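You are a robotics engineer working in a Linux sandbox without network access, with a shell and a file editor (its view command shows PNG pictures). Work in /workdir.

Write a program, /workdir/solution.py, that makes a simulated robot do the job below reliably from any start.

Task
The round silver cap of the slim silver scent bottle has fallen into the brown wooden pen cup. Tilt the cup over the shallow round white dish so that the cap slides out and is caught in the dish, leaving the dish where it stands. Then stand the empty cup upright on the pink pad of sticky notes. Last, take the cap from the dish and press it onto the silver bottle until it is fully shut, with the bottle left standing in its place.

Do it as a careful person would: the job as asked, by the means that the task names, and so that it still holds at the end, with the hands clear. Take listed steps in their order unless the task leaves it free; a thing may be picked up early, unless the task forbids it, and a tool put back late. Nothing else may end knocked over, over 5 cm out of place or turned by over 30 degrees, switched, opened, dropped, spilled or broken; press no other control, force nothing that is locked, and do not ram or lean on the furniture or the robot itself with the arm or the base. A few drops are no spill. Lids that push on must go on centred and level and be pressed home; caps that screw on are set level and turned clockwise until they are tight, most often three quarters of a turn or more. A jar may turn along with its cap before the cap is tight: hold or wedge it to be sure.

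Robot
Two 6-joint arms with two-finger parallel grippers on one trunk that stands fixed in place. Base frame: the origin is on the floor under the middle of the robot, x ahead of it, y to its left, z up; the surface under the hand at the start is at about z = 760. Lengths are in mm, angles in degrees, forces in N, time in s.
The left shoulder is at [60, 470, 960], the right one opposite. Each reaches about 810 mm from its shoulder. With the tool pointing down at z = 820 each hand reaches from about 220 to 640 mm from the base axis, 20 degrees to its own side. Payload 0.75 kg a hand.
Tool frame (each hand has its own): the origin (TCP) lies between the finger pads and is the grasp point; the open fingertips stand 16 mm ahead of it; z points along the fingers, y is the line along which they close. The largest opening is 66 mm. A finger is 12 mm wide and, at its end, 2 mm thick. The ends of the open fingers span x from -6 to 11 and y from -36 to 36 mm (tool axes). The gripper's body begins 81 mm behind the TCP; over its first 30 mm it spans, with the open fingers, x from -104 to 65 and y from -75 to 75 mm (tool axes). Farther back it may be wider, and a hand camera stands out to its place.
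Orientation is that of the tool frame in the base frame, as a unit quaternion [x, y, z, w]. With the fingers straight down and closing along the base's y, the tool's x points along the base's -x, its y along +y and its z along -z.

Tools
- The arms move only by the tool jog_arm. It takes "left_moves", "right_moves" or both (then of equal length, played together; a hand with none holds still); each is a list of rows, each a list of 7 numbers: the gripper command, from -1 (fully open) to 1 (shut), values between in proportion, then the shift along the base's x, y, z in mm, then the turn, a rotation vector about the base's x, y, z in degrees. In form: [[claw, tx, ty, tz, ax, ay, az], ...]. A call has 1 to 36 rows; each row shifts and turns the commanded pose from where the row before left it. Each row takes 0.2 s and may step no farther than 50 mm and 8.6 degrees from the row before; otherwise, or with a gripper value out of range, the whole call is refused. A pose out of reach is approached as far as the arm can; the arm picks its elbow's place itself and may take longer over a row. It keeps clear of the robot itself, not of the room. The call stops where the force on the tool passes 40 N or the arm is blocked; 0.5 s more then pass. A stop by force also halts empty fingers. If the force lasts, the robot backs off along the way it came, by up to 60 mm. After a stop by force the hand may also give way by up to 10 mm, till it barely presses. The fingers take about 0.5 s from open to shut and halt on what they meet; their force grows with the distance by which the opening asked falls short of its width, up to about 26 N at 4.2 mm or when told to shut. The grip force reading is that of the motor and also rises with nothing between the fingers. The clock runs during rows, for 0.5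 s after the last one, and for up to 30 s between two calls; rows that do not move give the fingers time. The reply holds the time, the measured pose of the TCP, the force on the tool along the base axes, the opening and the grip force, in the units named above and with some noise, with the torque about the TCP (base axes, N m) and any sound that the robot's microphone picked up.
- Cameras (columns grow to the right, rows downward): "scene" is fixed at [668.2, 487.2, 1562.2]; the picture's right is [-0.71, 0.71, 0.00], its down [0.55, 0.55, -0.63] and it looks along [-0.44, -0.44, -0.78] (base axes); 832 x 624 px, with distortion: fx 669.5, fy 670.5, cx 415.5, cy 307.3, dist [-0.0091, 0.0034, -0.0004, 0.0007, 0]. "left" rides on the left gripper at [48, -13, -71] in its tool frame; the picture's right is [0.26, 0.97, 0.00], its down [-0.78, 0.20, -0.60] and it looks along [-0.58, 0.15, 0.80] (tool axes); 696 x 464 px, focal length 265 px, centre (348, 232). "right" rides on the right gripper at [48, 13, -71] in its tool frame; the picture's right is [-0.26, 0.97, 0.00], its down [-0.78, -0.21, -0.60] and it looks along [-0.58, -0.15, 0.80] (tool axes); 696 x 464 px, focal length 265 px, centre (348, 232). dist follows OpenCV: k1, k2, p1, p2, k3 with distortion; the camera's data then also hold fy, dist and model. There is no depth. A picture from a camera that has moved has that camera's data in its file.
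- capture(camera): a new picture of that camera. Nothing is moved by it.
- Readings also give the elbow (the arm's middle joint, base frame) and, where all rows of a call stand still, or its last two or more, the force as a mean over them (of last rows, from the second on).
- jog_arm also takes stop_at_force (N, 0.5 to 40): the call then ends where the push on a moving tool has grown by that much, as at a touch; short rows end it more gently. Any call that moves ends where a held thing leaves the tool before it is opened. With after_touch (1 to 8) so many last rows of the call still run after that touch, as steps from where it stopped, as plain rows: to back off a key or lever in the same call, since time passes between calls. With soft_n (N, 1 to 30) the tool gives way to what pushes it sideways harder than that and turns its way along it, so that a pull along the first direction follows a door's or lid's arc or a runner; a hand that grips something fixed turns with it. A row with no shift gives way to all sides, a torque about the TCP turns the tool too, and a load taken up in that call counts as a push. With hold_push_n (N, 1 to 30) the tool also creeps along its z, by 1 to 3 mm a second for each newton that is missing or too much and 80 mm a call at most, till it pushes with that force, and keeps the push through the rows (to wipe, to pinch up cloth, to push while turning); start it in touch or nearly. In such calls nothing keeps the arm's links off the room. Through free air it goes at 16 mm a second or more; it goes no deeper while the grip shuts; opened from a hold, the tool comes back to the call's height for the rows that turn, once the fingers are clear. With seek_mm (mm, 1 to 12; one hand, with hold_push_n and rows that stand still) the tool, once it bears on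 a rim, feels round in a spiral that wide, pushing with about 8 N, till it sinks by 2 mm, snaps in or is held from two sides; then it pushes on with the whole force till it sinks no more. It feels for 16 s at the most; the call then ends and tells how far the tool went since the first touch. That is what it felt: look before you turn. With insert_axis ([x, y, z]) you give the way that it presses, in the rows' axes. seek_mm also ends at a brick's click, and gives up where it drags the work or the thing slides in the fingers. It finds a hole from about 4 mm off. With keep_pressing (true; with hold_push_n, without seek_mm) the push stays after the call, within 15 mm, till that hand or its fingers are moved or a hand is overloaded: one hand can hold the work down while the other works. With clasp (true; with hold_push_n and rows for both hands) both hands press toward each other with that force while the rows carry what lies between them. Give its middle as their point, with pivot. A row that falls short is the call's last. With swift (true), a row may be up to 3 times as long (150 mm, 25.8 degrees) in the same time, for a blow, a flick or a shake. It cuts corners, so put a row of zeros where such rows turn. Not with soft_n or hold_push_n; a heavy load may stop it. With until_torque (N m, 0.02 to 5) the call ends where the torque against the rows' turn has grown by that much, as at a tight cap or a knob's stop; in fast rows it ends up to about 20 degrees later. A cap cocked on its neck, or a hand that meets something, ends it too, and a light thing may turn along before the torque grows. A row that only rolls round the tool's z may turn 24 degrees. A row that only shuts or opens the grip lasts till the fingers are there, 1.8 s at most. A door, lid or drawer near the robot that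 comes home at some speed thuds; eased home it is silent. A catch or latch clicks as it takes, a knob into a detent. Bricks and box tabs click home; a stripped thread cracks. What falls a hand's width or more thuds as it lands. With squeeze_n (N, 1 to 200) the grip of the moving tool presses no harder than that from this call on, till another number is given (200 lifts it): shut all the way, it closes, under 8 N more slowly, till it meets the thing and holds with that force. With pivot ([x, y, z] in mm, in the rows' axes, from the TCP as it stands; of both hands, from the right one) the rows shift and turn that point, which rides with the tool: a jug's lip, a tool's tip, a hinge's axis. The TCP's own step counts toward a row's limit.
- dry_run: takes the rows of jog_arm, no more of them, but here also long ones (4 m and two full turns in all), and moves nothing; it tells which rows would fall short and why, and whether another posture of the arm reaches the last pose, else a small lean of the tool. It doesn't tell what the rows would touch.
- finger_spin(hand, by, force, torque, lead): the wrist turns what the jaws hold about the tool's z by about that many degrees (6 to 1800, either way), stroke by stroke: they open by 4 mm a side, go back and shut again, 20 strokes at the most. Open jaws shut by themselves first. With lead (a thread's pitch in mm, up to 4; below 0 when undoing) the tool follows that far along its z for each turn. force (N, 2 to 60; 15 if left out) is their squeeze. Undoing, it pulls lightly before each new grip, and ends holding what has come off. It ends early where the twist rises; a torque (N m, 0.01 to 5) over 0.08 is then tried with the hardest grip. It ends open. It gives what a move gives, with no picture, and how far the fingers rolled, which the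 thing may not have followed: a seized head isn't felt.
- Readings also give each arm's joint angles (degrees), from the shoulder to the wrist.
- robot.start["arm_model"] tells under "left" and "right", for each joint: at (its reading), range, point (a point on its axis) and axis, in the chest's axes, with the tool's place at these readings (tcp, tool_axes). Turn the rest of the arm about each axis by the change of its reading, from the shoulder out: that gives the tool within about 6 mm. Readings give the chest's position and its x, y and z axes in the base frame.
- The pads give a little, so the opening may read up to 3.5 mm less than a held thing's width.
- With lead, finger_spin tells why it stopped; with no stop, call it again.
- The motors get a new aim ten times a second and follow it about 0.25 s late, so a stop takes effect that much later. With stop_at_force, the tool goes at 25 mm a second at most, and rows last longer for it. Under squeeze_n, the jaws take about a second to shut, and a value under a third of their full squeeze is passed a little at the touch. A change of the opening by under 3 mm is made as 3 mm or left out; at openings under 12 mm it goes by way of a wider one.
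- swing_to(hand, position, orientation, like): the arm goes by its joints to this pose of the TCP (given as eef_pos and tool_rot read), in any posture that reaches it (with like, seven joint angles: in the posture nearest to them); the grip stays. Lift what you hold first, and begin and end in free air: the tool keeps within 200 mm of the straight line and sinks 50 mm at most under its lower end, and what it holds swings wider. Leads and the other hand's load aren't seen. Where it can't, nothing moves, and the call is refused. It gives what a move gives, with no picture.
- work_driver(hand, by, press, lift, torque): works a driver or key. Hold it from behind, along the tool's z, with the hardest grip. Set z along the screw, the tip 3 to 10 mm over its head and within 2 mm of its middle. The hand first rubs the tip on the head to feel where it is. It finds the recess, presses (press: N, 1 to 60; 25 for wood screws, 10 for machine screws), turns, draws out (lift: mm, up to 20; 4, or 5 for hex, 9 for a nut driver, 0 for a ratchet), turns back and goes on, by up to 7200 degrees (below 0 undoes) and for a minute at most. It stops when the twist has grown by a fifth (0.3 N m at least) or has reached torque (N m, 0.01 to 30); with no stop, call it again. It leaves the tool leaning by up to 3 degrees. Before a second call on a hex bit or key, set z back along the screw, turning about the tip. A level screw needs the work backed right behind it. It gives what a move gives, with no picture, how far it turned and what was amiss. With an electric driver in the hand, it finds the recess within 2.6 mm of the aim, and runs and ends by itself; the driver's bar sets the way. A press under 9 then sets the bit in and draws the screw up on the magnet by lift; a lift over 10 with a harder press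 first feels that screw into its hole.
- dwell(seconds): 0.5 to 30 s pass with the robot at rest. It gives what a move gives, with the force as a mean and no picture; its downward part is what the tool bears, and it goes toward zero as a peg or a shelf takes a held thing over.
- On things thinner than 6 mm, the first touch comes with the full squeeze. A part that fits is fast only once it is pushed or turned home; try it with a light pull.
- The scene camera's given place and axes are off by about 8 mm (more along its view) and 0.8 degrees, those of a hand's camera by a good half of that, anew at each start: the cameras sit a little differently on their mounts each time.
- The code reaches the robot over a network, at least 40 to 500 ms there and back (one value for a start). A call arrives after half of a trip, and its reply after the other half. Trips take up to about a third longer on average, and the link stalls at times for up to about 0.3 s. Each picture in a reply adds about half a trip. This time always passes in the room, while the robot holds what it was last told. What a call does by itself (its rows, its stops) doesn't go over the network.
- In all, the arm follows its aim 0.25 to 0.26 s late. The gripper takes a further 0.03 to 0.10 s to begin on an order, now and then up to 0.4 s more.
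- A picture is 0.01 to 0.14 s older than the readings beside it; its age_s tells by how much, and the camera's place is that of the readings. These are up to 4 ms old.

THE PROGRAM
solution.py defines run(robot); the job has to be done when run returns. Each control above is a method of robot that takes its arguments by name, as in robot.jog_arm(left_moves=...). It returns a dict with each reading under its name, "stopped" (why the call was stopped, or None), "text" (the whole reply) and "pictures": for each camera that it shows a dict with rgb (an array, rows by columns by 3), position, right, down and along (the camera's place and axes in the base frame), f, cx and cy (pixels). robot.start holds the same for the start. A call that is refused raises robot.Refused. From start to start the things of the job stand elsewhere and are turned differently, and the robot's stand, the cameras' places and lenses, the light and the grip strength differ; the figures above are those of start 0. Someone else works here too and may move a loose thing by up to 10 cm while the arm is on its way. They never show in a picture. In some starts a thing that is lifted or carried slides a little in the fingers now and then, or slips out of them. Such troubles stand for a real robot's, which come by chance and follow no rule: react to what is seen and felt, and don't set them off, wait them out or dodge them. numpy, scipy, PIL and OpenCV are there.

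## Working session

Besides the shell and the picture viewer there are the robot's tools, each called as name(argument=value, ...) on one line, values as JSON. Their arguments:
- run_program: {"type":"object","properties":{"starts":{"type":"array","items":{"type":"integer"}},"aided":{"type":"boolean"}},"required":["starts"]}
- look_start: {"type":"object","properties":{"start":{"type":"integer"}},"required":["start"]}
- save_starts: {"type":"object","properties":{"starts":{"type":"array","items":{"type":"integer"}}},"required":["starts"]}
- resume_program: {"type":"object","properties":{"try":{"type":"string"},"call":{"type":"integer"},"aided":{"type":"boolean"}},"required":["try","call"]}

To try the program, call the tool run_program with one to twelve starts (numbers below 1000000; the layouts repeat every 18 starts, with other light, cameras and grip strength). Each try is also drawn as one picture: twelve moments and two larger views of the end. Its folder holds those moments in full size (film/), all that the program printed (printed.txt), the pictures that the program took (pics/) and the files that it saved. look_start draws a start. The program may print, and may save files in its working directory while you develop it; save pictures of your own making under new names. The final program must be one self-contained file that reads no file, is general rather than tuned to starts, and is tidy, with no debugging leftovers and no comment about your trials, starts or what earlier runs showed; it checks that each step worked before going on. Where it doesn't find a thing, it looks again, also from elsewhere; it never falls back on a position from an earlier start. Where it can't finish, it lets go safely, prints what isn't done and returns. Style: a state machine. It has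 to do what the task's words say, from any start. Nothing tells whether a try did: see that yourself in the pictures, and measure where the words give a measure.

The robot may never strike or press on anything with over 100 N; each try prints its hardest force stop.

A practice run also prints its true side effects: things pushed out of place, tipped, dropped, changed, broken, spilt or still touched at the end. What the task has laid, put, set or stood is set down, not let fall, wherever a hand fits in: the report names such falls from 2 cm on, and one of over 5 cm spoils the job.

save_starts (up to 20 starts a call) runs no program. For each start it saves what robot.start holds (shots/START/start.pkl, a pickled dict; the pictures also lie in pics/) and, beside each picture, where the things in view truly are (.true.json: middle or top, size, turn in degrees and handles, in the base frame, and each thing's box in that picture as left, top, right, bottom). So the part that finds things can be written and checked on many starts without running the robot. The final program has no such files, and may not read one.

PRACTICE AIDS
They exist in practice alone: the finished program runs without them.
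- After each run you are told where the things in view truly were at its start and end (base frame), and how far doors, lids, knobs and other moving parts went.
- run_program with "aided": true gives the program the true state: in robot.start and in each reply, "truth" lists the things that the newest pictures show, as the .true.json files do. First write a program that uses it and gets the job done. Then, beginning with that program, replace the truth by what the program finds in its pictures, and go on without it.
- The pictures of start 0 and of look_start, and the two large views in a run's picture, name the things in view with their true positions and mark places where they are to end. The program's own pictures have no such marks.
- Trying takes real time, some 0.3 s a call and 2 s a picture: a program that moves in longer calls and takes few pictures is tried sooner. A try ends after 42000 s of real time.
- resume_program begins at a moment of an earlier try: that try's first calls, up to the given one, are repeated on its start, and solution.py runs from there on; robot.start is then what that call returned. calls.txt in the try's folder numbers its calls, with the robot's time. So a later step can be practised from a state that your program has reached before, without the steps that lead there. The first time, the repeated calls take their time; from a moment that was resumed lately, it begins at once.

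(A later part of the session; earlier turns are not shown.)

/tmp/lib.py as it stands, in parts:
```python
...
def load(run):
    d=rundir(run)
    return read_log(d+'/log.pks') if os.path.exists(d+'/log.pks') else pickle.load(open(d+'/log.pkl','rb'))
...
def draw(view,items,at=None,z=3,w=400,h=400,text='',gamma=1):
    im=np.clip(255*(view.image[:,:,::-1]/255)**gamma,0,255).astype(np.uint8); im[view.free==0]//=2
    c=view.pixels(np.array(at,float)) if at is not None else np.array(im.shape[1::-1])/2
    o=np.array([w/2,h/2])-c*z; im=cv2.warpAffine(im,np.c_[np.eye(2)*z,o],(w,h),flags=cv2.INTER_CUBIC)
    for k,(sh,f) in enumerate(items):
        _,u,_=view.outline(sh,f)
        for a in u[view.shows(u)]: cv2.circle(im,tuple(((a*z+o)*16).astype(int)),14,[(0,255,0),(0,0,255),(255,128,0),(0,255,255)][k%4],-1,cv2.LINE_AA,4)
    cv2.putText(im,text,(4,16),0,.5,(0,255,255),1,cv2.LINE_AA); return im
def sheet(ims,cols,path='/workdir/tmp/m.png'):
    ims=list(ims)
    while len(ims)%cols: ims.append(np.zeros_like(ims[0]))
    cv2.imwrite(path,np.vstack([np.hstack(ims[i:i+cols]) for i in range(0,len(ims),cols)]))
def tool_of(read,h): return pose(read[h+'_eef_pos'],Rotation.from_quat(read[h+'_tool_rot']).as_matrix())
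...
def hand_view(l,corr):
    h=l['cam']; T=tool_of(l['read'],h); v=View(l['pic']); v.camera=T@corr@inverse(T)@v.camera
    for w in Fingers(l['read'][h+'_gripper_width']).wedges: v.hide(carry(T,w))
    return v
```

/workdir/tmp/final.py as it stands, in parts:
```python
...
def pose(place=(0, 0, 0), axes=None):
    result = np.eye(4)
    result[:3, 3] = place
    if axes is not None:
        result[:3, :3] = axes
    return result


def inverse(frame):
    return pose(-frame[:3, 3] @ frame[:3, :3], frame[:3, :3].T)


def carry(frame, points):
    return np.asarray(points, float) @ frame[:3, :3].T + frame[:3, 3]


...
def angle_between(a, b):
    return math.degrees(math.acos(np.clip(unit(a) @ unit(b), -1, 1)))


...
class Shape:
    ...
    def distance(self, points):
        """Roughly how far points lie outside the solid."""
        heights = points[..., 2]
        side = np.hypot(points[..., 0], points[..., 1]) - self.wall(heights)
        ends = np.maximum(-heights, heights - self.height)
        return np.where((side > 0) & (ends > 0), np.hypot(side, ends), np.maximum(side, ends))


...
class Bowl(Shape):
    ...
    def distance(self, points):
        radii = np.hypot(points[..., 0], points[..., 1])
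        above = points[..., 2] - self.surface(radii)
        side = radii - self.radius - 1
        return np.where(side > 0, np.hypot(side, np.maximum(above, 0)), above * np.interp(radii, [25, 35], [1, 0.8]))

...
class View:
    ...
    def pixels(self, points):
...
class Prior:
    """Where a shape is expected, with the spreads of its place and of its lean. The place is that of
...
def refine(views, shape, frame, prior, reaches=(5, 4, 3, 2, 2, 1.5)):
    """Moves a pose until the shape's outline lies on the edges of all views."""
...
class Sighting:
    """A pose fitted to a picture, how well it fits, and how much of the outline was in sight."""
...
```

```bash
cd /workdir; sed -n 300,600p src/j_job.py
```

```text
        self.failures.clear()
        if plan.taker is not arm:
            self.failures[arm] = 5
            self.layout.correct(-self.layout.error / 2)
        return self.recover if plan.lean == LYING_LEAN else self.next_step()

    # -- the cap

    def look_for_cap(self, place):
        """Looks down on a place, and once more on the cap itself if that is not seen well.
        Gives whether the cap lies there, and notes how."""
        layout, seen, spot = self.layout, None, place
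        for _ in range(2):
            look = self.either_arm(lambda arm, room: overlook(arm, room, np.r_[spot[:2], TABLE]))
            if not look:
                break
            self.set_off(look)
            view, dish = self.arm.look(), layout[DISH]
            if size(place[:2] - dish[:2, 3]) < 10:
                dish = self.measure_dish(view)
                place = dish[:3, 3]
            spot, glitter = glitter_spot(view, dish, place, 42)
            seen = glitter > CAP_GLITTER and search_cap(view, dish, spot)
            note("cap", glitter, seen, seen and seen.merit)
            if seen and seen.merit > 1.3 and seen.share > 0.98:
                break
        if not seen or seen.merit < 1.0:
            return False
        level = pose(layout[DISH][:3, 3])
        self.cap = resting(level @ inverse(dish) @ seen.frame, level)
        return True

    def measure_dish(self, view):
        seen = track(view, DISH, self.layout[DISH], 15, 2)
        note("dish", seen)
        if seen.fit < GOOD_FIT[DISH] - 0.12:
            raise Setback("the dish is not where it was")
        dish = pose(seen.frame[:3, 3], align(UP, seen.frame[:3, 2]))
        self.layout.measured(DISH, dish)
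        return dish

    def find_cap(self):
        if self.look_for_cap(self.layout[DISH][:3, 3]):
            self.done.add(POURED)
            return self.reach_cap
        return self.search_table

    def search_table(self):
        self.park(self.arm)
        if any(self.look_for_cap(place) for place in self.layout.strays(self.layout.scene(), self.first_view)):
            return self.reach_cap
        if POURED in self.done:
            raise Setback("the cap is nowhere to be seen")
        self.cap_is_out = False
        return self.next_step()

    def reach_cap(self):
        """Goes for a grasp that leads on to the bottle, or else for one from which the cap can be laid better."""
        cap, dish, bottle = self.cap, self.layout[DISH], self.layout[BOTTLE]
        plan = self.either_arm(lambda arm, room: cap_plan(arm, room, cap, cap_holds(arm, room, bottle)))
        if not plan:
            handy = handiness(self.rig.arms, self.layout.room(), dish, bottle)
            for ways, least in ((handy, -0.5), (handy, -3.0), (ANY_HEADING, -0.5), (handy, -6.0), (ANY_HEADING, -6.0)):
                plan = plan or self.either_arm(lambda arm, room: cap_turning(arm, room, cap, dish, ways, least))
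        self.set_off(plan, "no hand can take the cap as it lies")
        self.arm.grip(plan.opening)
        return self.take_cap

    def take_cap(self):
        arm, cap = self.arm, self.cap
        held = inverse(self.plan.end) @ cap
        for step, doubt in ((1, 10), (2, 3), (3, 2), (4, 2)):
            view = arm.look()
            seen = track(view, CAP, cap, doubt, 3, kind=GlitteringSighting)
            note("cap", seen, seen.merit)
            if step == 1:
                seen = self.second_opinion(view, seen)
                if angle_between(seen.frame[:3, 2], cap[:3, 2]) > 22 and seen.merit > 1.1:
                    turning = align(cap[:3, 2], seen.frame[:3, 2])
                    self.cap = resting(turned(cap, turning, carry(cap, CAP.middle)), self.layout[DISH])
                    return self.reach_cap
            if seen.merit < 0.8:
                raise Setback("the cap is not where it was")
            cap = pose(seen.frame[:3, 3], align(cap[:3, 2], seen.frame[:3, 2]) @ cap[:3, :3])
            arm.move(cap_approach(cap @ inverse(held))[step], 6, within=1.5 if step > 1 else 3)
        self.pick_up(CAP, held, 35)
        return self.next_step() if POURED in self.done else self.lay_cap

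    def second_opinion(self, view, seen):
        """Searches afresh, from this second side, which way the cap points."""
        expected = carry(self.cap, CAP.middle)
        spot = view.at_height(view.pixels(carry(seen.frame, CAP.middle)), expected[2])
        other = search_cap(view, shifted(self.layout[DISH], spot - expected), spot)
        note("other", other, other and other.merit)
        return other if other and other.merit > seen.merit + 0.12 else seen

    def lay_cap(self):
        arm, room, dish = self.arm, self.layout.room(), self.layout[DISH]
        handy = handiness(self.rig.arms, room, dish, self.layout[BOTTLE]) if BOTTLE in self.layout.places else {}
        plan = cap_laying(arm, room, arm.load, dish, handy) or cap_laying(arm, room, arm.load, dish, ANY_HEADING)
        if not plan:
            return self.lower_load
        self.set_off(plan)
        self.set_down(DISH, dish, lambda dish: laid(arm.load, dish, self.plan.heading, self.plan.dip), 36)
        arm.move(cap_approach(arm.tool)[0], 8)
        return self.next_step()

    # -- the bottle

    def reach_bottle(self):
        arm, load, bottle = self.arm, self.arm.load, self.layout[BOTTLE]
        plan = cap_fitting(arm, self.layout.room(), load, bottle)
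        if not plan:
            return self.lay_cap
        self.set_off(plan)
        self.gauge = Gauge(arm, bottle, plan.heading)
        if not self.gauge.measure(19):
            arm.move(shifted(cap_descent(arm, arm.load, bottle, plan.heading)[1], UP * 15), 8)
            if not self.gauge.measure(19):
                raise Setback("the bottle is not where it was")
        return self.reach_bottle if arm.load.differs(load) else self.post_watcher

    def post_watcher(self):
        arm, watcher, bottle = self.arm, self.rig.other(self.arm), self.layout[BOTTLE]
        room = self.layout.room([ball for posture in self.plan.path[::2] for ball in arm.balls(posture)])
        post = watch_post(watcher, room, bottle, self.plan.heading + 8 * arm.sign)
        note("plan", post)
        if post:
            with contextlib.suppress(Setback):
                self.travel(watcher, post.path[0])
                watcher.grip(66)
                self.gauge.post(watcher)
        return self.bring_cap_over

    def bring_cap_over(self):
        arm, gauge = self.arm, self.gauge
        arm.move(cap_descent(arm, arm.load, gauge.bottle, gauge.heading)[1], 8, within=4)
        return self.hook_cap if gauge.measure(5) and gauge.within_reach() else self.reach_bottle

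    def hook_cap(self):
        """Comes down in small steps, and stops before a rim that lands on the neck bears on it."""
        arm, gauge = self.arm, self.gauge
        shift = about_z(gauge.heading) @ [*next(self.aim_shifts), 0]
        for height in (28, 18):
            arm.move(shifted(gauge.target(height), shift), 6)
        looks, behind, gain = [13, 8], 0.0, 0.0
        for _ in range(40):
            if looks and gauge.foot[2] < looks[0]:
                looks = [height for height in looks if height < gauge.foot[2]]
                gauge.measure(2)
            height = gauge.foot[2]
            if height < -5.5 or behind > (4.5 if gain < 0.5 else 6.5):
                break
            here, below = (gauge.target(each)[:3, 3] + shift for each in (height, height - 1.5))
            note("trail", about_z(-gauge.heading)[:2] @ (arm.tool[:3, 3] - here), height, behind)
            arm.creep(below - here + (0.4 if height > 3 else 0.2) * (here - arm.tool[:3, 3]))
            gain = height - gauge.foot[2]
            behind = max(0.0, 0.9 * behind + (1.5 - gain) * np.interp(height, [2.5, 4, 8, 10], [1, 0.45, 0.45, 0]))
        follow_load(arm, arm.look())
        note("hooked", gauge.foot, shift)
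        return self.level_cap if gauge.foot[2] < -4 else self.lift_cap_off

    def lift_cap_off(self):
        arm, gauge = self.arm, self.gauge
        arm.move(shifted(arm.tool, arm.held[:3, 2] * 22), 5)
        gauge.measure(3)
        return self.hook_cap if gauge.watcher and gauge.within_reach() else self.reach_bottle

    def level_cap(self):
        """Turns the hooked cap upright about the neck inside it, and lets it drop on."""
        arm, hooked, pivot = self.arm, self.arm.tool, carry(self.arm.held, UP * 3)
        lean = turn_vector(align(arm.held[:3, 2], self.gauge.bottle[:3, 2]))
        for share in (0.25, 0.5, 0.75, 1.0):
            arm.move(shifted(turned(hooked, turn(share * lean), pivot), -UP * 3 * share), 4, within=2.5)
            note("level", self.gauge.foot)
        if self.gauge.foot[2] > -5.5:
            return self.lift_cap_off
        arm.load = None
        self.layout.places[CAPPED] = self.layout.places.pop(BOTTLE)
        arm.grip(45)
        arm.move(cap_approach(arm.tool)[0], 8)
        self.park(self.rig.other(arm))
        return self.reach_top

    def reach_top(self):
        self.set_off(self.either_arm(lambda arm, room: cap_press(arm, room, self.layout[CAPPED])),
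                     "no hand can press on the cap")
        self.arm.grip(0)
        return self.press_cap

    def press_cap(self):
        """Presses with the fingertips until the cap is heard to snap, and keeps them from pushing sideways."""
        arm, bottle, axes = self.arm, self.layout[CAPPED], self.plan.end[:3, :3]
        for height, doubt in ((22, 17), (12, 4), (6, 2)):
            view = arm.look()
            seen = track(view, CAPPED, bottle, doubt, 2, pivot=UP * CAPPED.height)
            note("capped", seen, view.agreement(CAP, seen.frame @ pose(UP * SEAT)), cap_cover(view, seen.frame @ pose(UP * SEAT)))
            if seen.fit < GOOD_FIT[CAPPED]:
                raise Setback("the cap is not seen on the bottle")
            bottle, cap = seen.frame, seen.frame @ pose(UP * SEAT)
            if view.agreement(CAP, cap)[0] + cap_cover(view, cap) < 0.5:
                self.layout.places[BOTTLE] = self.layout.places.pop(CAPPED)
                raise Setback("the cap is not on the bottle")
            arm.move(over_cap(bottle, axes, height), 5, within=2)
        touch = over_cap(bottle, axes, 0)[:3, 3]
        for _ in range(50):
            arm.creep((touch - arm.tool[:3, 3]) * [0.5, 0.5, 0] - UP * 2)
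            note("push", arm.tool[:3, 3] - touch, arm.reading("force"))
            force = arm.reading("force")
            if force[2] > 33 or size(force) > 37 or self.rig.heard("snap") or arm.tool[2, 3] < touch[2] - 12:
                break
        self.firm_presses += force[2] > 28 and arm.tool[2, 3] < touch[2] + 5
        for _ in range(30):
            arm.creep((touch - arm.tool[:3, 3]) * [0.5, 0.5, 0] + UP * 4)
            note("lift", arm.tool[:3, 3] - touch, arm.reading("force"))
            if arm.tool[2, 3] > touch[2] + 4:
                break
        arm.move(over_cap(bottle, axes, 40), 8)
        if not self.rig.heard("snap") and self.firm_presses < 2:
            return self.press_cap
        self.done.add(SHUT)
        return self.finish

    def finish(self):
        for arm in self.rig.arms:
            self.park(arm)
        self.layout.recheck(self.layout.scene())
        state = self.next_step()
        return None if state == self.finish else state

    # -- when something goes wrong

    def back_off(self, arm):
        """Frees a hand from whatever it is at."""
        if arm.load and arm.opening < arm.load.shape.radius:
            arm.load = None
        if arm.tool[2, 3] > TABLE + 200:
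            return
        if arm.load:
            away = arm.held[:3, 2] if arm.held[2, 2] > 0.8 else UP
            arm.move(shifted(arm.tool, away * 30), 8)
        else:
            arm.grip(min(66, arm.opening + 14))
            arm.move(shifted(arm.tool, UP * 10 - arm.tool[:3, 2] * 60), 8)

    def recover(self):
        for arm in (self.arm, self.rig.other(self.arm)):
            with contextlib.suppress(Setback):
                self.back_off(arm)
        for arm in (self.rig.other(self.arm), self.arm):
            with contextlib.suppress(Setback):
                self.park(arm)
        return self.survey

    def lower_load(self):
        """Lowers the load until it touches, however it sits in the fingers, and opens the hand."""
        arm = self.arm
        if arm.load.shape is CAP:
            place = self.layout[DISH][:3, 3] + UP * 8
        else:
            place = free_spots(self.room(), self.cup_home)[0][:3, 3]
        self.set_off(overlook(arm, self.room(), place + UP * 40), "there is no room to put it down")
        points = carry(arm.tool, arm.load.points)
        down = shifted(arm.tool, place - np.r_[points[:, :2].mean(0), points[:, 2].min()])
        arm.move(shifted(down, UP * 30), 8)
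        arm.lower(shifted(down, -UP * (5 if arm.load.shape is CAP else 15)))
        arm.load = None
        arm.grip(min(66, arm.opening + 14))
        return self.recover

    def let_go(self):
        """Puts down whatever is still held, and takes both hands out of the way."""
        self.failures[self.arm] += 5
        for careful in (True, True, False, False):
            if self.arm.load:
                state = self.put_cup_down if self.arm.load.shape is CUP else self.lay_cap
                with contextlib.suppress(Setback):
                    (state if careful else self.lower_load)()
        self.recover()


def run(robot):
    Job(robot).run()
```

```bash
cd /workdir/dev; ls; cat mkcup.py; cat t66.py; cat t31.py; cat h.py; ls ../runs | tail -30
```

```text
__pycache__
ba.py
boxpnp.py
build.py
e1.py
e10.py
e11.py
e12.py
e13.py
e14.py
e15.py
e16.py
e17.py
e18.py
e19.py
e2.py
e20.py
e21.py
e22.py
e23.py
e3.py
e4.py
e5.py
e6.py
e7.py
e8.py
e9.py
ed.py
experiments.py
g1.py
g2.py
g3.py
g4.py
g5.py
g6.py
g7.py
geo.py
h.py
lib.py
mkcap.py
mkcup.py
mkset.py
mont.py
parked.py
sm.py
spy.py
stub.py
t1.py
t10.py
t11.py
t12.py
t13.py
t14.py
t15.py
t16.py
t17.py
t18.py
t19.py
t2.py
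t20.py
t21.py
t22.py
t23.py
t24.py
t25.py
t26.py
t27.py
t28.py
t29.py
t3.py
t30.py
t31.py
t32.py
t33.py
t34.py
t35.py
t36.py
t37.py
t38.py
t4.py
t40.py
t41.py
t42.py
t43.py
t44.py
t45.py
t46.py
t47.py
t48.py
t49.py
t5.py
t50.py
t51.py
t52.py
t53.py
t54.py
t55.py
t56.py
t57.py
t58.py
t59.py
t6.py
t60.py
t61.py
t62.py
t63.py
t64.py
t65.py
t66.py
t7.py
t8.py
t9.py
xlib.py
from t31 import *
from multiprocessing import Pool
def one(run):
    out=[]; lg=logged(run); prev=None
    for l,m in views(run):
        e=[x for x in lg.get(l['call'],[]) if x[0]=='load']
        c=[x for x in l['truth'] or [] if x['name']==NAMES['cup']]
        if e and l['read'][l['cam']+'_gripper_width']>45 and l['tag'] not in ('take_cap','reach_bottle') and c:
            l=dict(l); l['pic']=dict(l['pic'],rgb=cv2.imencode('.png',l['pic']['rgb'])[1])
            out.append(dict(run=run,l=l,m=m,e=e[0],true=c[0]))
    return out
if __name__=='__main__':
    runs=[d.split('/')[-1].replace('start','') for d in sorted(glob.glob('/workdir/runs/03[59]_*')+glob.glob('/workdir/runs/04*'))]
    with Pool(2) as p: R=sum(p.map(one,runs),[])
    pickle.dump(R,open('/workdir/tmp/cupset.pkl','wb')); print(len(R))
from t31 import *
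import copy
from multiprocessing import Pool
R=pickle.load(open('/workdir/tmp/cupset.pkl','rb'))
W={'039_41':(28,53,69,95,103,106,123,133,143,146,164,183,193),'041_41':(30,35,37),'043_21':(25,30),'043_15':(25,29,31),'035_8':(25,),'041_61':(31,),'040_60':(31,),'043_13':(27,),'043_14':(31,),'039_34':(51,),'043_35':(22,21,20,23,24)}
K=[r for r in R if r['l']['call'] in W.get(r['run'],())]
def could(shape, frame):
    points = carry(inverse(frame), [(3, 0, 8), (0, 0, -72), (48, 0, -71)])
    pinch, palm, camera = shape.distance(points)
    return pinch < 4 and points[0,2]<(80 if frame[2,2]<0 else 57) and palm > 0 and camera>0 and abs(carry(frame, UP * 25)[1]) < 8
holds = [inverse(pose(np.array([offset, 0, height]) - aim(0, pitch) @ [3, 0, 6], aim(0, pitch)))
         for pitch in range(-60, 150, 5) for height in range(8, 80, 6) for offset in range(-20, 21, 5)]
holds=[h for h in holds if could(CUP,h)]
def wide(view,tool,blur,reaches,n,tilt):
    def closeness(seed):
        fit, share = view.agreement(CUP, seed, blur)
        return fit * share ** 0.25
    seeds = sorted((tool @ hold for hold in holds), key=closeness, reverse=True)
    seeds=[refine([view], CUP, seed, Prior(seed, 4, tilt), reaches) for seed in seeds[:n]]
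    def fitted(seeds):
        found = [Sighting(view, CUP, refine([view], CUP, seed, Prior(seed, 4, 4))) for seed in seeds]
        return sorted((e for e in found if e.share > 0.15 and could(CUP, inverse(tool) @ e.frame)),
                      key=lambda e: 0.02 * abs(carry(inverse(tool) @ e.frame, UP * 25)[1]) - e.fit*e.share**.1)
    return fitted(e.frame for e in fitted(seeds)[:4])[0]
def views2(r):
    l=dict(r['l']); l['pic']=dict(l['pic'],rgb=cv2.imdecode(l['pic']['rgb'],1)); v=hand_view(l,r['m']); T=tool_of(l['read'],l['cam'])
    b=copy.copy(v); b.free=np.zeros_like(v.free); b.free[3:-3,3:-3]=1; b.fields={}
    return v,b,T
def tell(s,T,r):
    f=inverse(s.frame)@T
    return f"{s.fit:.2f}/{s.share:.2f} dt{angle_between(s.frame[:3,2],UP)-r['true']['tilt']:3.0f} p{math.degrees(math.atan2(-f[2,2],-f[2,0])):4.0f} h{carry(f,[3,0,6])[2]:3.0f}"
def job(r):
    v,b,T=views2(r); out=[]
    for args in((12,(40,28,18,12,8),60,4),(20,(60,45,30,18,12,8),100,6)):
        s=wide(b,T,*args); out.append(tell(s,T,r))
    return (r['run'],r['l']['call'],*out),draw(b,[(CUP,s.frame)],None,.46,320,214,f"{r['run']} {r['l']['call']} {s.fit:.2f}",gamma=.55)
if __name__=='__main__':
  with Pool(2) as p:
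    O=p.map(job,K)
    for o,_ in O: print(*o,sep=' | ')
    sheet([i for _,i in O],5)
from lib import *
import re
def logged(run):
    """call -> list of (kind, fit, place, heading, tilt) from dbg"""
    out={}
    for ln in open(rundir(run)+'/dbg.txt'):
        m=re.match(r'(\d+) (\w+) (?:[\d.]+ )?<([-\d.]+)/([\d.]+) \[([^\]]*)\] h(-?\d+) t(\d+)>',ln)
        if m: out.setdefault(int(m[1]),[]).append((m[2],float(m[3]),np.array(m[5].split(),float),float(m[6]),float(m[7])))
    return out
def views(run):
    L=load(run); mounts={}
    for l in L:
        if l['cam']=='scene': continue
        if l['cam'] not in mounts or l['tag']=='begin':
            if l['call']==0 and l['tag']=='': continue
            T,F,_=mount_of(dict(l['read'],pictures={l['cam']:l['pic']}),l['cam']); mounts[l['cam']]=inverse(F)@T; continue
        yield l,mounts[l['cam']]
if __name__=='__main__':
    ims=[]
    for run,calls in (('36_2',(68,94,141,196,201,236,242)),('36_6',None),('36_0',None),('36_8',None)):
        lg=logged(run); k=0
        for l,m in views(run):
            e=[x for x in lg.get(l['call'],[]) if x[0] in('cap','load')]
            if not e or (calls and l['call'] not in calls): continue
            if not calls and l['tag'] not in('take_cap',): continue
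            k+=1
            if not calls and k not in(1,4,5): continue
            v=hand_view(l,m); _,fit,p,h,t=e[0]; f=pose(p,aim(h,t-90)); f=refine([v],CAP,f,Prior(f,1,1),(1.5,1.5))
            c=carry(f,CAP.middle); z=v.depths(c)/265*8
            ims.append(draw(v,[(CAP,f)],c,z,400,400,f"{run} {l['call']} {v.agreement(CAP,f)[0]:.2f}"))
    sheet(ims,4)
"""Harness: runs the Job with logging; truth is only printed, never used."""
import sys; sys.path.insert(0,'/workdir/dev')
from lib import *
import traceback
N=dict(cup='wooden pen cup',dish='trinket dish',pad='sticky notes',bottle='silver scent bottle',cap='silver bottle cap')
SHOW=dict(down='cup pad cap',cup='cup',load='*',pad='pad cup',stood='cup pad',moved='cup dish pad bottle cap',cap='cap',dish='dish',tilt='cup cap dish',glitter='cap dish',bottle='rel',cross='rel',hooked='rel',level='rel',capped='rel',push='rel',lift='rel')
def fmt(w):
    if isinstance(w,S.Sighting): return f'<{w.fit:.2f}/{w.share:.2f} {w.frame[:3,3].round(1)} h{heading_of(w.frame[:3,2]):.0f} t{angle_between(w.frame[:3,2],UP):.0f}>'
    if isinstance(w,S.Move): return f"{w.arm.name} {w.path[-1].round()} spare {w.spare:.0f} pitch {90-angle_between(w.end[:3,2],-UP):.0f} "+' '.join(f'{k}={getattr(w,k):.0f}' for k in('heading','lean','dip','opening') if hasattr(w,k))
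    if isinstance(w,tuple): return ' '.join(map(fmt,w))
    if isinstance(w,(float,np.floating)): return f'{w:.2f}'
    if isinstance(w,np.ndarray): return str(w.round(1))
    return str(w)
def start(robot,Job=None,first=None,peek=True):
    so=sys.stdout; dbg=open('dbg.txt','w',buffering=1); spy=Spy(robot); job=(Job or S.Job)(spy); trail=[]; aided='truth' in robot.start; k=[0]
    def tell(keys):
        T=spy.truth; out=[]
        for key in keys.split():
            if key=='*': key=S.NAMES[job.arm.load.shape]
            if key=='rel' and N['cap'] in T and N['bottle'] in T: c,b=T[N['cap']],T[N['bottle']]; out.append(f"{np.array(c['centre'])-b['centre']+[0,0,40]} t{c['tilt']} b{b['tilt']}")
            elif N.get(key) in T: out.append(f"{key} {T[N[key]]['centre']} t{T[N[key]].get('tilt')}")
        return ' '.join(out)
    def note(what,*w):
        if what=='state': spy.tag=w[0]; print('--',w[0],spy.calls,job.rig.readings['time'],file=dbg); return
        if what=='trail': trail.append('%.1f,%.1f,%.1f(%.0f)'%(*w[0],w[1],w[2])); return
        if what=='hooked': print('   ',*trail[-12:],file=dbg); trail.clear()
        if aided and peek:
            if what=='tilt' and w[0] in(90,130,153): job.rig.picture('scene')
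            elif what=='tilt': return
            if what in('push','lift'):
                k[0]+=1
                if k[0]%4==0: job.arm.look()
        print(spy.calls,what,*map(fmt,w),'|',tell(SHOW.get(what,'')),file=dbg)
    class Tee:
        def write(s,t):
            dbg.write(t)
            if t.startswith(('Setback','Giving','Not')): so.write(t[:110]+' ')
            if t.startswith('Done'): so.write('+')
        def flush(s): pass
    S.note=note; sys.stdout=Tee()
    if first: job.begin=types.MethodType(first,job)
    try: job.run()
    except Exception: traceback.print_exc(file=dbg); print(traceback.format_exc()[-300:],file=so)
    finally: sys.stdout=so
def run(robot):
    import experiments
    start(robot,experiments.BY_START.get(int(os.getcwd().split('start')[-1])) if 'start' in os.getcwd() else None)
038_start33
038_start34
039_start23
039_start25
039_start32
039_start34
039_start41
039_start50
040_start60
041_start23
041_start25
041_start41
041_start50
041_start61
041_start62
041_start63
042_start101
042_start116
042_start128
042_start141
043_start101
043_start13
043_start14
043_start141
043_start15
043_start16
043_start21
043_start26
043_start29
043_start35
```

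```bash
cd /workdir/dev; python3 sm.py 43_21 | cut -c1-220 | head -70; cat t57.py
```

```text
043_start21: [l e111. s8 p35] TAKE_CUP@10 (cup1.03 load1.12) [l e83. s4 p-10] SLID32/113@25 (load0.77) !!Setback in reach_dish: the cup is not made out in the fingers. RECOVER@25 [l e83. s4 p-10] SLID58/122@30 (load0.93)

from t31 import *
ims=[]
for a in sys.argv[1:]:
  run,calls=a.split(':'); calls=eval('['+calls+']'); lg=logged(run)
  for l,m in views(run):
    if l['call'] in calls:
        v=hand_view(l,m); c=[x for x in l['truth'] or [] if x['name']==NAMES['cup']]
        v.free[:]=1
        ims.append(draw(v,[],None,.65,452,302,f"{run} {l['call']} t{c and c[0]['tilt']} w{l['read'][l['cam']+'_gripper_width']}",gamma=.6))
sheet(ims,3)
```

```bash
cd /workdir/dev; sed -i "s#glob.glob('/workdir/runs/04\*')#glob.glob('/workdir/runs/04[0134-9]*')#" mkcup.py; time python3 mkcup.py; cat ../runs/043_start21/dbg.txt | cut -c1-200 | head -50; python3 t57.py 43_21:25,30 43_15:25,29,31 41_41:30,35,37 39_41:28
```

```text
264
-- begin 0 0.0
1 mount 1.39 [-1.5 -1.3 -6.4] | 
3 mount 1.38 [ 0.6 -1.4  5.9] | 
-- survey 4 8.5
5 moved [] | cup [423.0, 146.0, 812.0] t0 dish [466.0, -8.0, 772.0] t0 pad [443.0, 295.0, 765.0] t0 bottle [471.0, -178.0, 819.0] t0 cap [423.0, 146.0, 787.0] t0
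5 find cup <1.00/0.64 [422.8 150.9 758.8] h-106 t0> <0.33/0.86 [442.1 106.2 759.9] h56 t0> | 
5 find dish <0.93/1.00 [464.8  -2.5 757.1] h-36 t1> <0.37/1.00 [ 656.7 -214.   759.8] h-66 t0> | 
5 find pad <1.05/1.00 [443.  296.2 754.9] h-31 t1> <0.22/1.00 [454.8 301.4 759.2] h-84 t0> | 
5 find bottle <0.74/1.00 [ 470.4 -168.9  757.9] h-43 t0> <0.28/1.00 [ 465.9 -145.7  758.1] h177 t1> | 
-- reach_cup 5 8.5
5 plan left [ 23.  35. 111. -92. -48.  42.] spare 8 pitch 35  | 
10 moved [] | cup [423.0, 146.0, 812.0] t0 dish [466.0, -8.0, 772.0] t0 pad [443.0, 295.0, 765.0] t0 bottle [471.0, -178.0, 819.0] t0 cap [423.0, 146.0, 787.0] t0
-- take_cup 10 23.1
11 cup <1.30/1.00 [436.8 151.9 755.6] h-70 t1> [14.   1.  -4.4] [0.8 0.3 0.9] | cup [423.0, 146.0, 812.0] t0
13 cup <1.31/1.00 [436.5 150.3 756.7] h-27 t0> [-0.3 -1.6  1.1] [-0.6 -0.  -0.2] | cup [423.0, 146.0, 812.0] t0
15 cup <1.20/1.00 [435.6 150.2 757.1] h-74 t1> [-0.9 -0.2  0.3] [ 0.4 -0.1  0.6] | cup [423.0, 146.0, 812.0] t0
17 cup <1.03/0.84 [435.1 150.5 757.7] h-89 t1> [-0.4  0.3  0.7] [ 0.3 -0.1  1.1] | cup [423.0, 146.0, 812.0] t0
21 load <1.12/0.73 [434.7 151.1 775.4] h-64 t1> [ 2.1 -0.6 -0.9] [1.2 0.3 0.6] 56.80 | cup [423.0, 146.0, 830.0] t0
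-- reach_dish 21 35.6
21 plan left [ 40.  52.  83. 137.  65.  18.] spare 4 pitch -10  | 
25 load <0.77/0.67 [ 412.4 -111.9  867.4] h111 t74> [-30.8   0.5  32.2] [ 47.  -40.  112.9] 58.40 | cup [389.0, -64.0, 876.0] t71
Setback in reach_dish: the cup is not made out in the fingers.
-- recover 25 48.2
-- survey 27 59.1
28 moved [] | cup [272.0, 469.0, 1090.0] t27 dish [466.0, -8.0, 772.0] t0 pad [443.0, 295.0, 765.0] t0 bottle [471.0, -178.0, 819.0] t0 cap [278.0, 477.0, 1064.0] t29
-- reach_dish 28 59.1
28 plan left [ 40.  52.  83. 137.  65.  18.] spare 4 pitch -10  | 
30 load <0.93/0.84 [386.5 -24.5 876.3] h-32 t83> [-23.4  -0.  -57.6] [122.5  37.2  -2.9] 56.80 | cup [384.0, -52.0, 855.0] t75
-- reach_dish 30 67.0
30 plan left [  57.   37.   95. -111.   38.  -26.] spare 12 pitch 22  | 
Setback in reach_dish: the left arm has no free way.
-- recover 30 67.0
-- survey 31 71.9
32 moved [] | cup [386.0, -54.0, 882.0] t74 dish [466.0, -8.0, 772.0] t0 pad [443.0, 295.0, 765.0] t0 bottle [471.0, -178.0, 819.0] t0 cap [397.0, -71.0, 864.0] t80
-- reach_dish 32 71.9
32 plan left [  57.   37.   95. -111.   38.  -26.] spare 12 pitch 22  | 
Setback in reach_dish: the left arm has no free way.
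-- recover 32 71.9
-- survey 33 74.7
34 moved [] | cup [388.0, -55.0, 912.0] t75 dish [466.0, -8.0, 772.0] t0 pad [443.0, 295.0, 765.0] t0 bottle [471.0, -178.0, 819.0] t0 cap [399.0, -72.0, 895.0] t80
-- put_cup_down 34 74.7
Setback in put_cup_down: there is no room to put the cup down.
-- recover 34 74.7
-- survey 35 78.3
36 moved [] | cup [388.0, -56.0, 942.0] t75 dish [466.0, -8.0, 772.0] t0 pad [443.0, 295.0, 765.0] t0 bottle [471.0, -178.0, 819.0] t0 cap [399.0, -73.0, 925.0] t80
-- lower_load 36 78.3
36 plan left [40. 25. 89. -0. 61. -0.] spare 83 pitch 85  | 
Setback in lower_load: the left arm has no free way.
-- recover 36 78.3
-- survey 38 86.4
real	0m14.361s
user	0m24.473s
sys	0m0.979s
```

View /workdir/tmp/m.png

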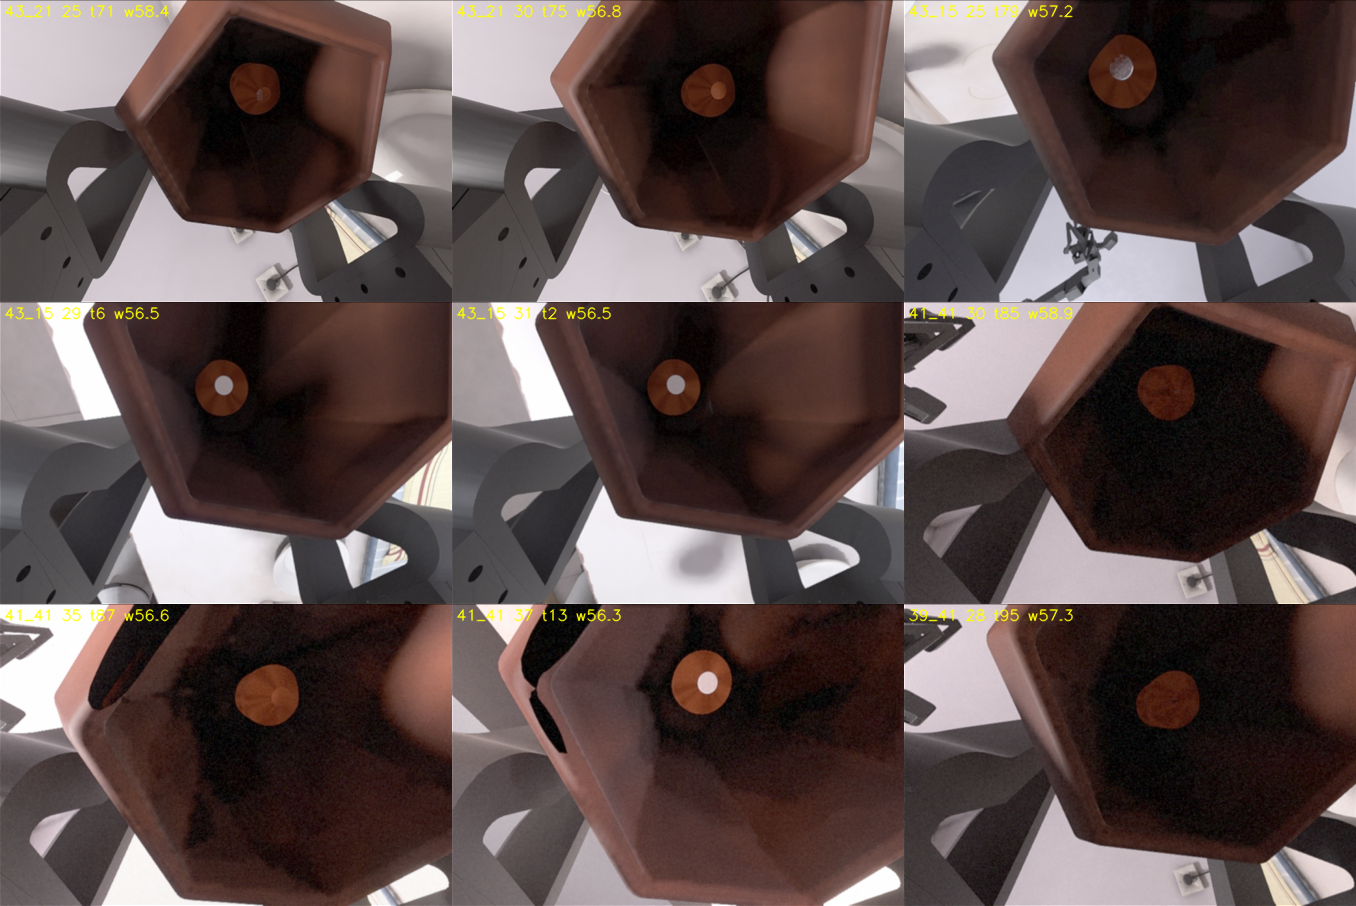

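```bash
cd /workdir/dev; cat > t67.py <<'EOF'
from t31 import *
import copy
R=pickle.load(open('/workdir/tmp/cupset.pkl','rb'))
W={'039_41':(28,53,69,95,123,146,183),'041_41':(30,35,37),'043_21':(21,25,30),'043_15':(25,29,31),'035_8':(25,),'041_61':(31,),'040_60':(31,),'043_13':(27,),'043_14':(31,),'039_34':(51,),'043_35':(22,21,20,23,24)}
K=[r for r in R if r['l']['call'] in W.get(r['run'],())]
def views2(r):
    l=dict(r['l']); l['pic']=dict(l['pic'],rgb=cv2.imdecode(l['pic']['rgb'],1)); v=hand_view(l,r['m']); T=tool_of(l['read'],l['cam'])
    b=copy.copy(v); b.free=np.zeros_like(v.free); b.free[3:-3,3:-3]=1; b.fields={}
    return v,b,T
def wood(v):
    small=cv2.resize(v.image,None,fx=.25,fy=.25,interpolation=cv2.INTER_AREA)
    red,green=small[...,0],small[...,1]
    return np.clip((red-1.25*green)/(0.1*(red+green)+3),-1,1)
if __name__=='__main__':
    ims=[]
    for r in K:
        v,b,T=views2(r); w=wood(v)
        im=np.dstack([np.clip(w,0,1)*255,np.zeros_like(w)+40,np.clip(-w,0,1)*255]).astype(np.uint8)
        im=cv2.resize(im,(261,174)); cv2.putText(im,f"{r['run']} {r['l']['call']}",(3,12),0,.4,(255,255,0))
        ims.append(im)
    sheet(ims,5)
EOF
python3 t67.py; grep -n "def sheet" -A12 lib.py; grep -n "def draw" -A25 lib.py
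```

```text
27:def sheet(ims,cols,path='/workdir/tmp/m.png'):
28-    ims=list(ims)
29-    while len(ims)%cols: ims.append(np.zeros_like(ims[0]))
30-    cv2.imwrite(path,np.vstack([np.hstack(ims[i:i+cols]) for i in range(0,len(ims),cols)]))
31-def tool_of(read,h): return pose(read[h+'_eef_pos'],Rotation.from_quat(read[h+'_tool_rot']).as_matrix())
32-def mount_of(start,h):
33-    v=View(start['pictures'][h]); T=tool_of(start,h); F=Fingers(start[h+'_gripper_width'])
34-    pr=Prior(T,5,.5); best=None
35-    for c in sweep(v,F,[shifted(T,d*unit(T[:3,3]-v.eye)) for d in(-10,-6,-3,0,3,6,10)],35,3):
36-        c=refine([v],F,c,pr); a=v.agreement(F,c)[0]
37-        if best is None or a>best[0]: best=(a,c)
38-    return T,best[1],best[0]
39-def hand_view(l,corr):
19:def draw(view,items,at=None,z=3,w=400,h=400,text='',gamma=1):
20-    im=np.clip(255*(view.image[:,:,::-1]/255)**gamma,0,255).astype(np.uint8); im[view.free==0]//=2
21-    c=view.pixels(np.array(at,float)) if at is not None else np.array(im.shape[1::-1])/2
22-    o=np.array([w/2,h/2])-c*z; im=cv2.warpAffine(im,np.c_[np.eye(2)*z,o],(w,h),flags=cv2.INTER_CUBIC)
23-    for k,(sh,f) in enumerate(items):
24-        _,u,_=view.outline(sh,f)
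25-        for a in u[view.shows(u)]: cv2.circle(im,tuple(((a*z+o)*16).astype(int)),14,[(0,255,0),(0,0,255),(255,128,0),(0,255,255)][k%4],-1,cv2.LINE_AA,4)
26-    cv2.putText(im,text,(4,16),0,.5,(0,255,255),1,cv2.LINE_AA); return im
27-def sheet(ims,cols,path='/workdir/tmp/m.png'):
28-    ims=list(ims)
29-    while len(ims)%cols: ims.append(np.zeros_like(ims[0]))
30-    cv2.imwrite(path,np.vstack([np.hstack(ims[i:i+cols]) for i in range(0,len(ims),cols)]))
31-def tool_of(read,h): return pose(read[h+'_eef_pos'],Rotation.from_quat(read[h+'_tool_rot']).as_matrix())
32-def mount_of(start,h):
33-    v=View(start['pictures'][h]); T=tool_of(start,h); F=Fingers(start[h+'_gripper_width'])
34-    pr=Prior(T,5,.5); best=None
35-    for c in sweep(v,F,[shifted(T,d*unit(T[:3,3]-v.eye)) for d in(-10,-6,-3,0,3,6,10)],35,3):
36-        c=refine([v],F,c,pr); a=v.agreement(F,c)[0]
37-        if best is None or a>best[0]: best=(a,c)
38-    return T,best[1],best[0]
39-def hand_view(l,corr):
40-    h=l['cam']; T=tool_of(l['read'],h); v=View(l['pic']); v.camera=T@corr@inverse(T)@v.camera
41-    for w in Fingers(l['read'][h+'_gripper_width']).wedges: v.hide(carry(T,w))
42-    return v
```

View /workdir/tmp/m.png

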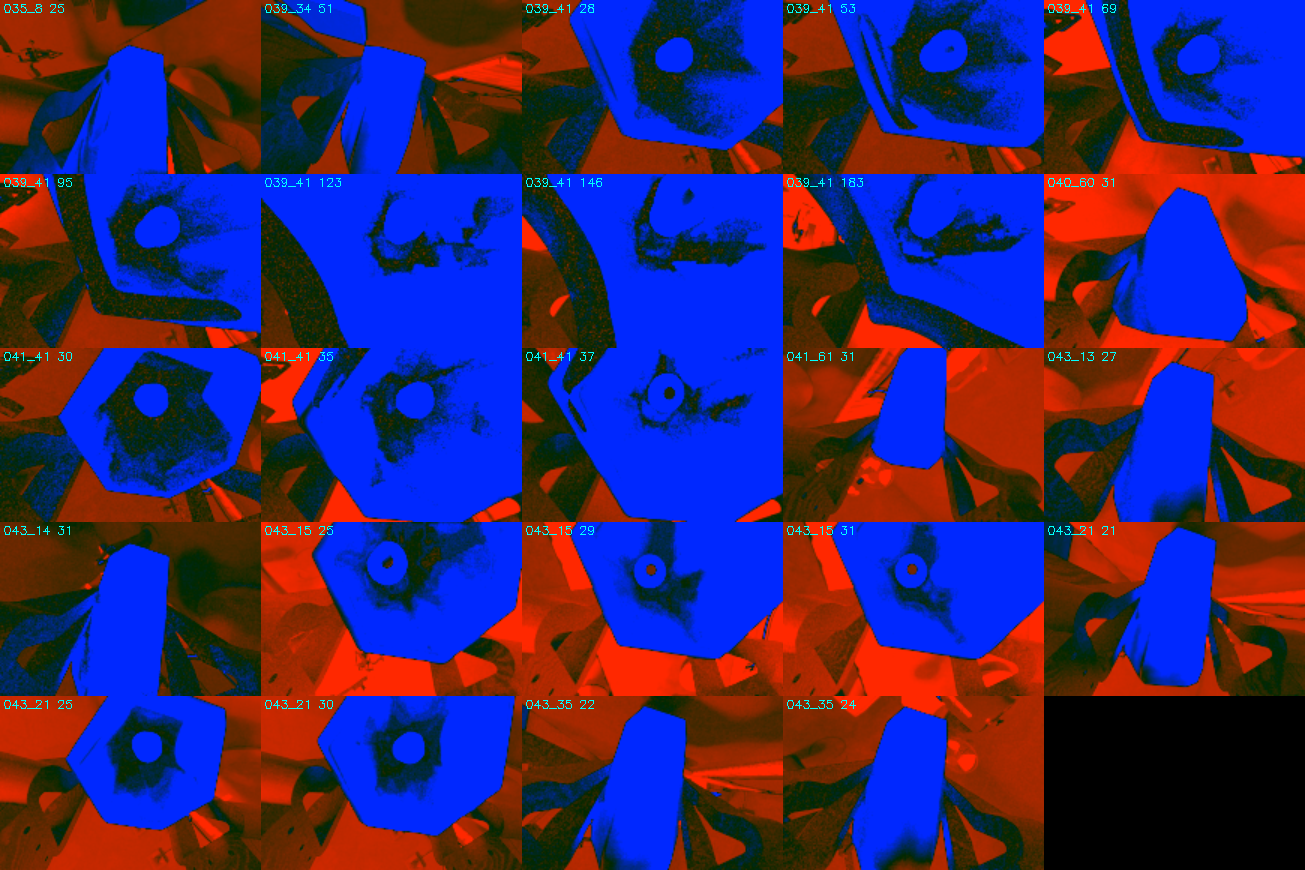

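```bash
cd /workdir/dev; cat > t68.py <<'EOF'
from t67 import *
from multiprocessing import Pool
import time
def could(shape, frame):
    points = carry(inverse(frame), [(3, 0, 8), (0, 0, -72), (48, 0, -71)])
    pinch, palm, camera = shape.distance(points)
    return pinch < 4 and points[0,2]<(80 if frame[2,2]<0 else 57) and palm > 0 and camera>0 and abs(carry(frame, UP * 25)[1]) < 8
holds = [inverse(pose(np.array([offset, 0, height]) - aim(0, pitch) @ [3, 0, 6], aim(0, pitch)))
         for pitch in range(-60, 150, 5) for height in range(8, 80, 6) for offset in range(-20, 21, 5)]
holds=[h for h in holds if could(CUP,h)]
def woodmap(v):
    red,green=v.image[::4,::4,0],v.image[::4,::4,1]
    w=np.clip((red-1.35*green)/(0.1*(red+green)+3),-1,1)
    w=np.where(v.free[::4,::4],w,np.maximum(w,0))
    return w/np.maximum(w,0).sum()
def cover(v,w,frame):
    corners=np.clip(v.pixels(carry(frame,CUP.hull))/4,-2000,2000).round().astype(np.int32)
    return float((w*cv2.fillConvexPoly(np.zeros(w.shape,np.uint8),cv2.convexHull(corners),1)).sum())
def wide(v,b,T,n=30,lam=3):
    w=woodmap(v)
    seeds=sorted((T@h for h in holds),key=lambda s:-cover(v,w,s))[:n]
    seeds=[refine([b],CUP,s,Prior(s,4,4),(24,16,12,8)) for s in seeds]
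    def fitted(seeds):
        found = [Sighting(b, CUP, refine([b], CUP, seed, Prior(seed, 4, 4))) for seed in seeds]
        for e in found: e.cover=cover(v,w,e.frame)
        return sorted((e for e in found if e.share > 0.1 and could(CUP, inverse(T) @ e.frame)),
                      key=lambda e: 0.02 * abs(carry(inverse(T) @ e.frame, UP * 25)[1]) - e.fit*e.share**.1-lam*e.cover)
    F=fitted(e.frame for e in fitted(seeds)[:4])
    return F[0] if F else None
def tell(s,T,r):
    if not s: return 'none'
    f=inverse(s.frame)@T
    return f"{s.fit:.2f}/{s.share:.2f} c{s.cover:.2f} dt{angle_between(s.frame[:3,2],UP)-r['true']['tilt']:3.0f} p{math.degrees(math.atan2(-f[2,2],-f[2,0])):4.0f} h{carry(f,[3,0,6])[2]:3.0f} x{carry(f,[3,0,6])[0]:3.0f}"
def job(r):
    v,b,T=views2(r); t=time.time()
    s=wide(v,b,T)
    return (r['run'],r['l']['call'],tell(s,T,r),f'{time.time()-t:.1f}s'),draw(b,[(CUP,s.frame)] if s else [],None,.38,264,176,f"{r['run']} {r['l']['call']}",gamma=.55)
if __name__=='__main__':
  with Pool(2) as p:
    O=p.map(job,K)
    for o,_ in O: print(*o,sep=' | ')
    sheet([i for _,i in O],5)
EOF
python3 t68.py
```

```text
035_8 | 25 | 0.95/0.68 c0.90 dt -2 p  50 h 19 x -5 | 0.4s
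039_34 | 51 | 1.03/0.93 c0.73 dt -3 p  21 h 17 x  0 | 0.4s
039_41 | 28 | 0.88/0.56 c0.92 dt  0 p 118 h 38 x 17 | 0.4s
039_41 | 53 | 1.20/0.44 c0.95 dt -1 p 123 h 37 x 13 | 0.4s
039_41 | 69 | 1.32/0.50 c0.96 dt -1 p 126 h 32 x 12 | 0.3s
039_41 | 95 | 1.07/0.78 c0.94 dt -1 p 127 h 30 x 11 | 0.3s
039_41 | 123 | none | 0.2s
039_41 | 146 | 0.25/0.26 c0.97 dt 23 p 140 h 38 x-15 | 0.3s
039_41 | 183 | 0.31/0.44 c0.96 dt  8 p 130 h 32 x  6 | 0.3s
040_60 | 31 | 1.07/1.00 c0.95 dt  1 p  67 h 47 x  3 | 0.4s
041_41 | 30 | 0.72/0.79 c0.89 dt -2 p  97 h 53 x 17 | 0.4s
041_41 | 35 | 1.13/0.31 c0.98 dt  2 p 107 h 37 x 16 | 0.3s
041_41 | 37 | 0.58/0.60 c0.96 dt -9 p  95 h 43 x 21 | 0.3s
041_61 | 31 | 1.16/0.89 c0.95 dt -1 p  41 h 74 x -3 | 0.5s
043_13 | 27 | 1.07/0.81 c0.88 dt  1 p  40 h 30 x  2 | 0.4s
043_14 | 31 | 0.98/0.81 c0.90 dt  5 p  39 h 34 x  1 | 0.4s
043_15 | 25 | 0.86/0.62 c0.98 dt  0 p 110 h 43 x 18 | 0.4s
043_15 | 29 | 0.96/0.51 c0.98 dt  0 p 115 h 42 x 17 | 0.4s
043_15 | 31 | 0.90/0.63 c0.98 dt  1 p 115 h 41 x 17 | 0.4s
043_21 | 21 | 0.99/1.00 c0.93 dt  1 p  35 h 40 x  3 | 0.5s
043_21 | 25 | 0.83/0.86 c0.97 dt -0 p  97 h 51 x 15 | 0.4s
043_21 | 30 | 0.93/0.71 c0.98 dt  1 p 105 h 43 x 16 | 0.4s
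043_35 | 22 | 0.96/0.87 c0.91 dt  3 p  36 h 40 x  2 | 0.4s
043_35 | 24 | 0.98/0.86 c0.90 dt -3 p  36 h 39 x  2 | 0.4s
```

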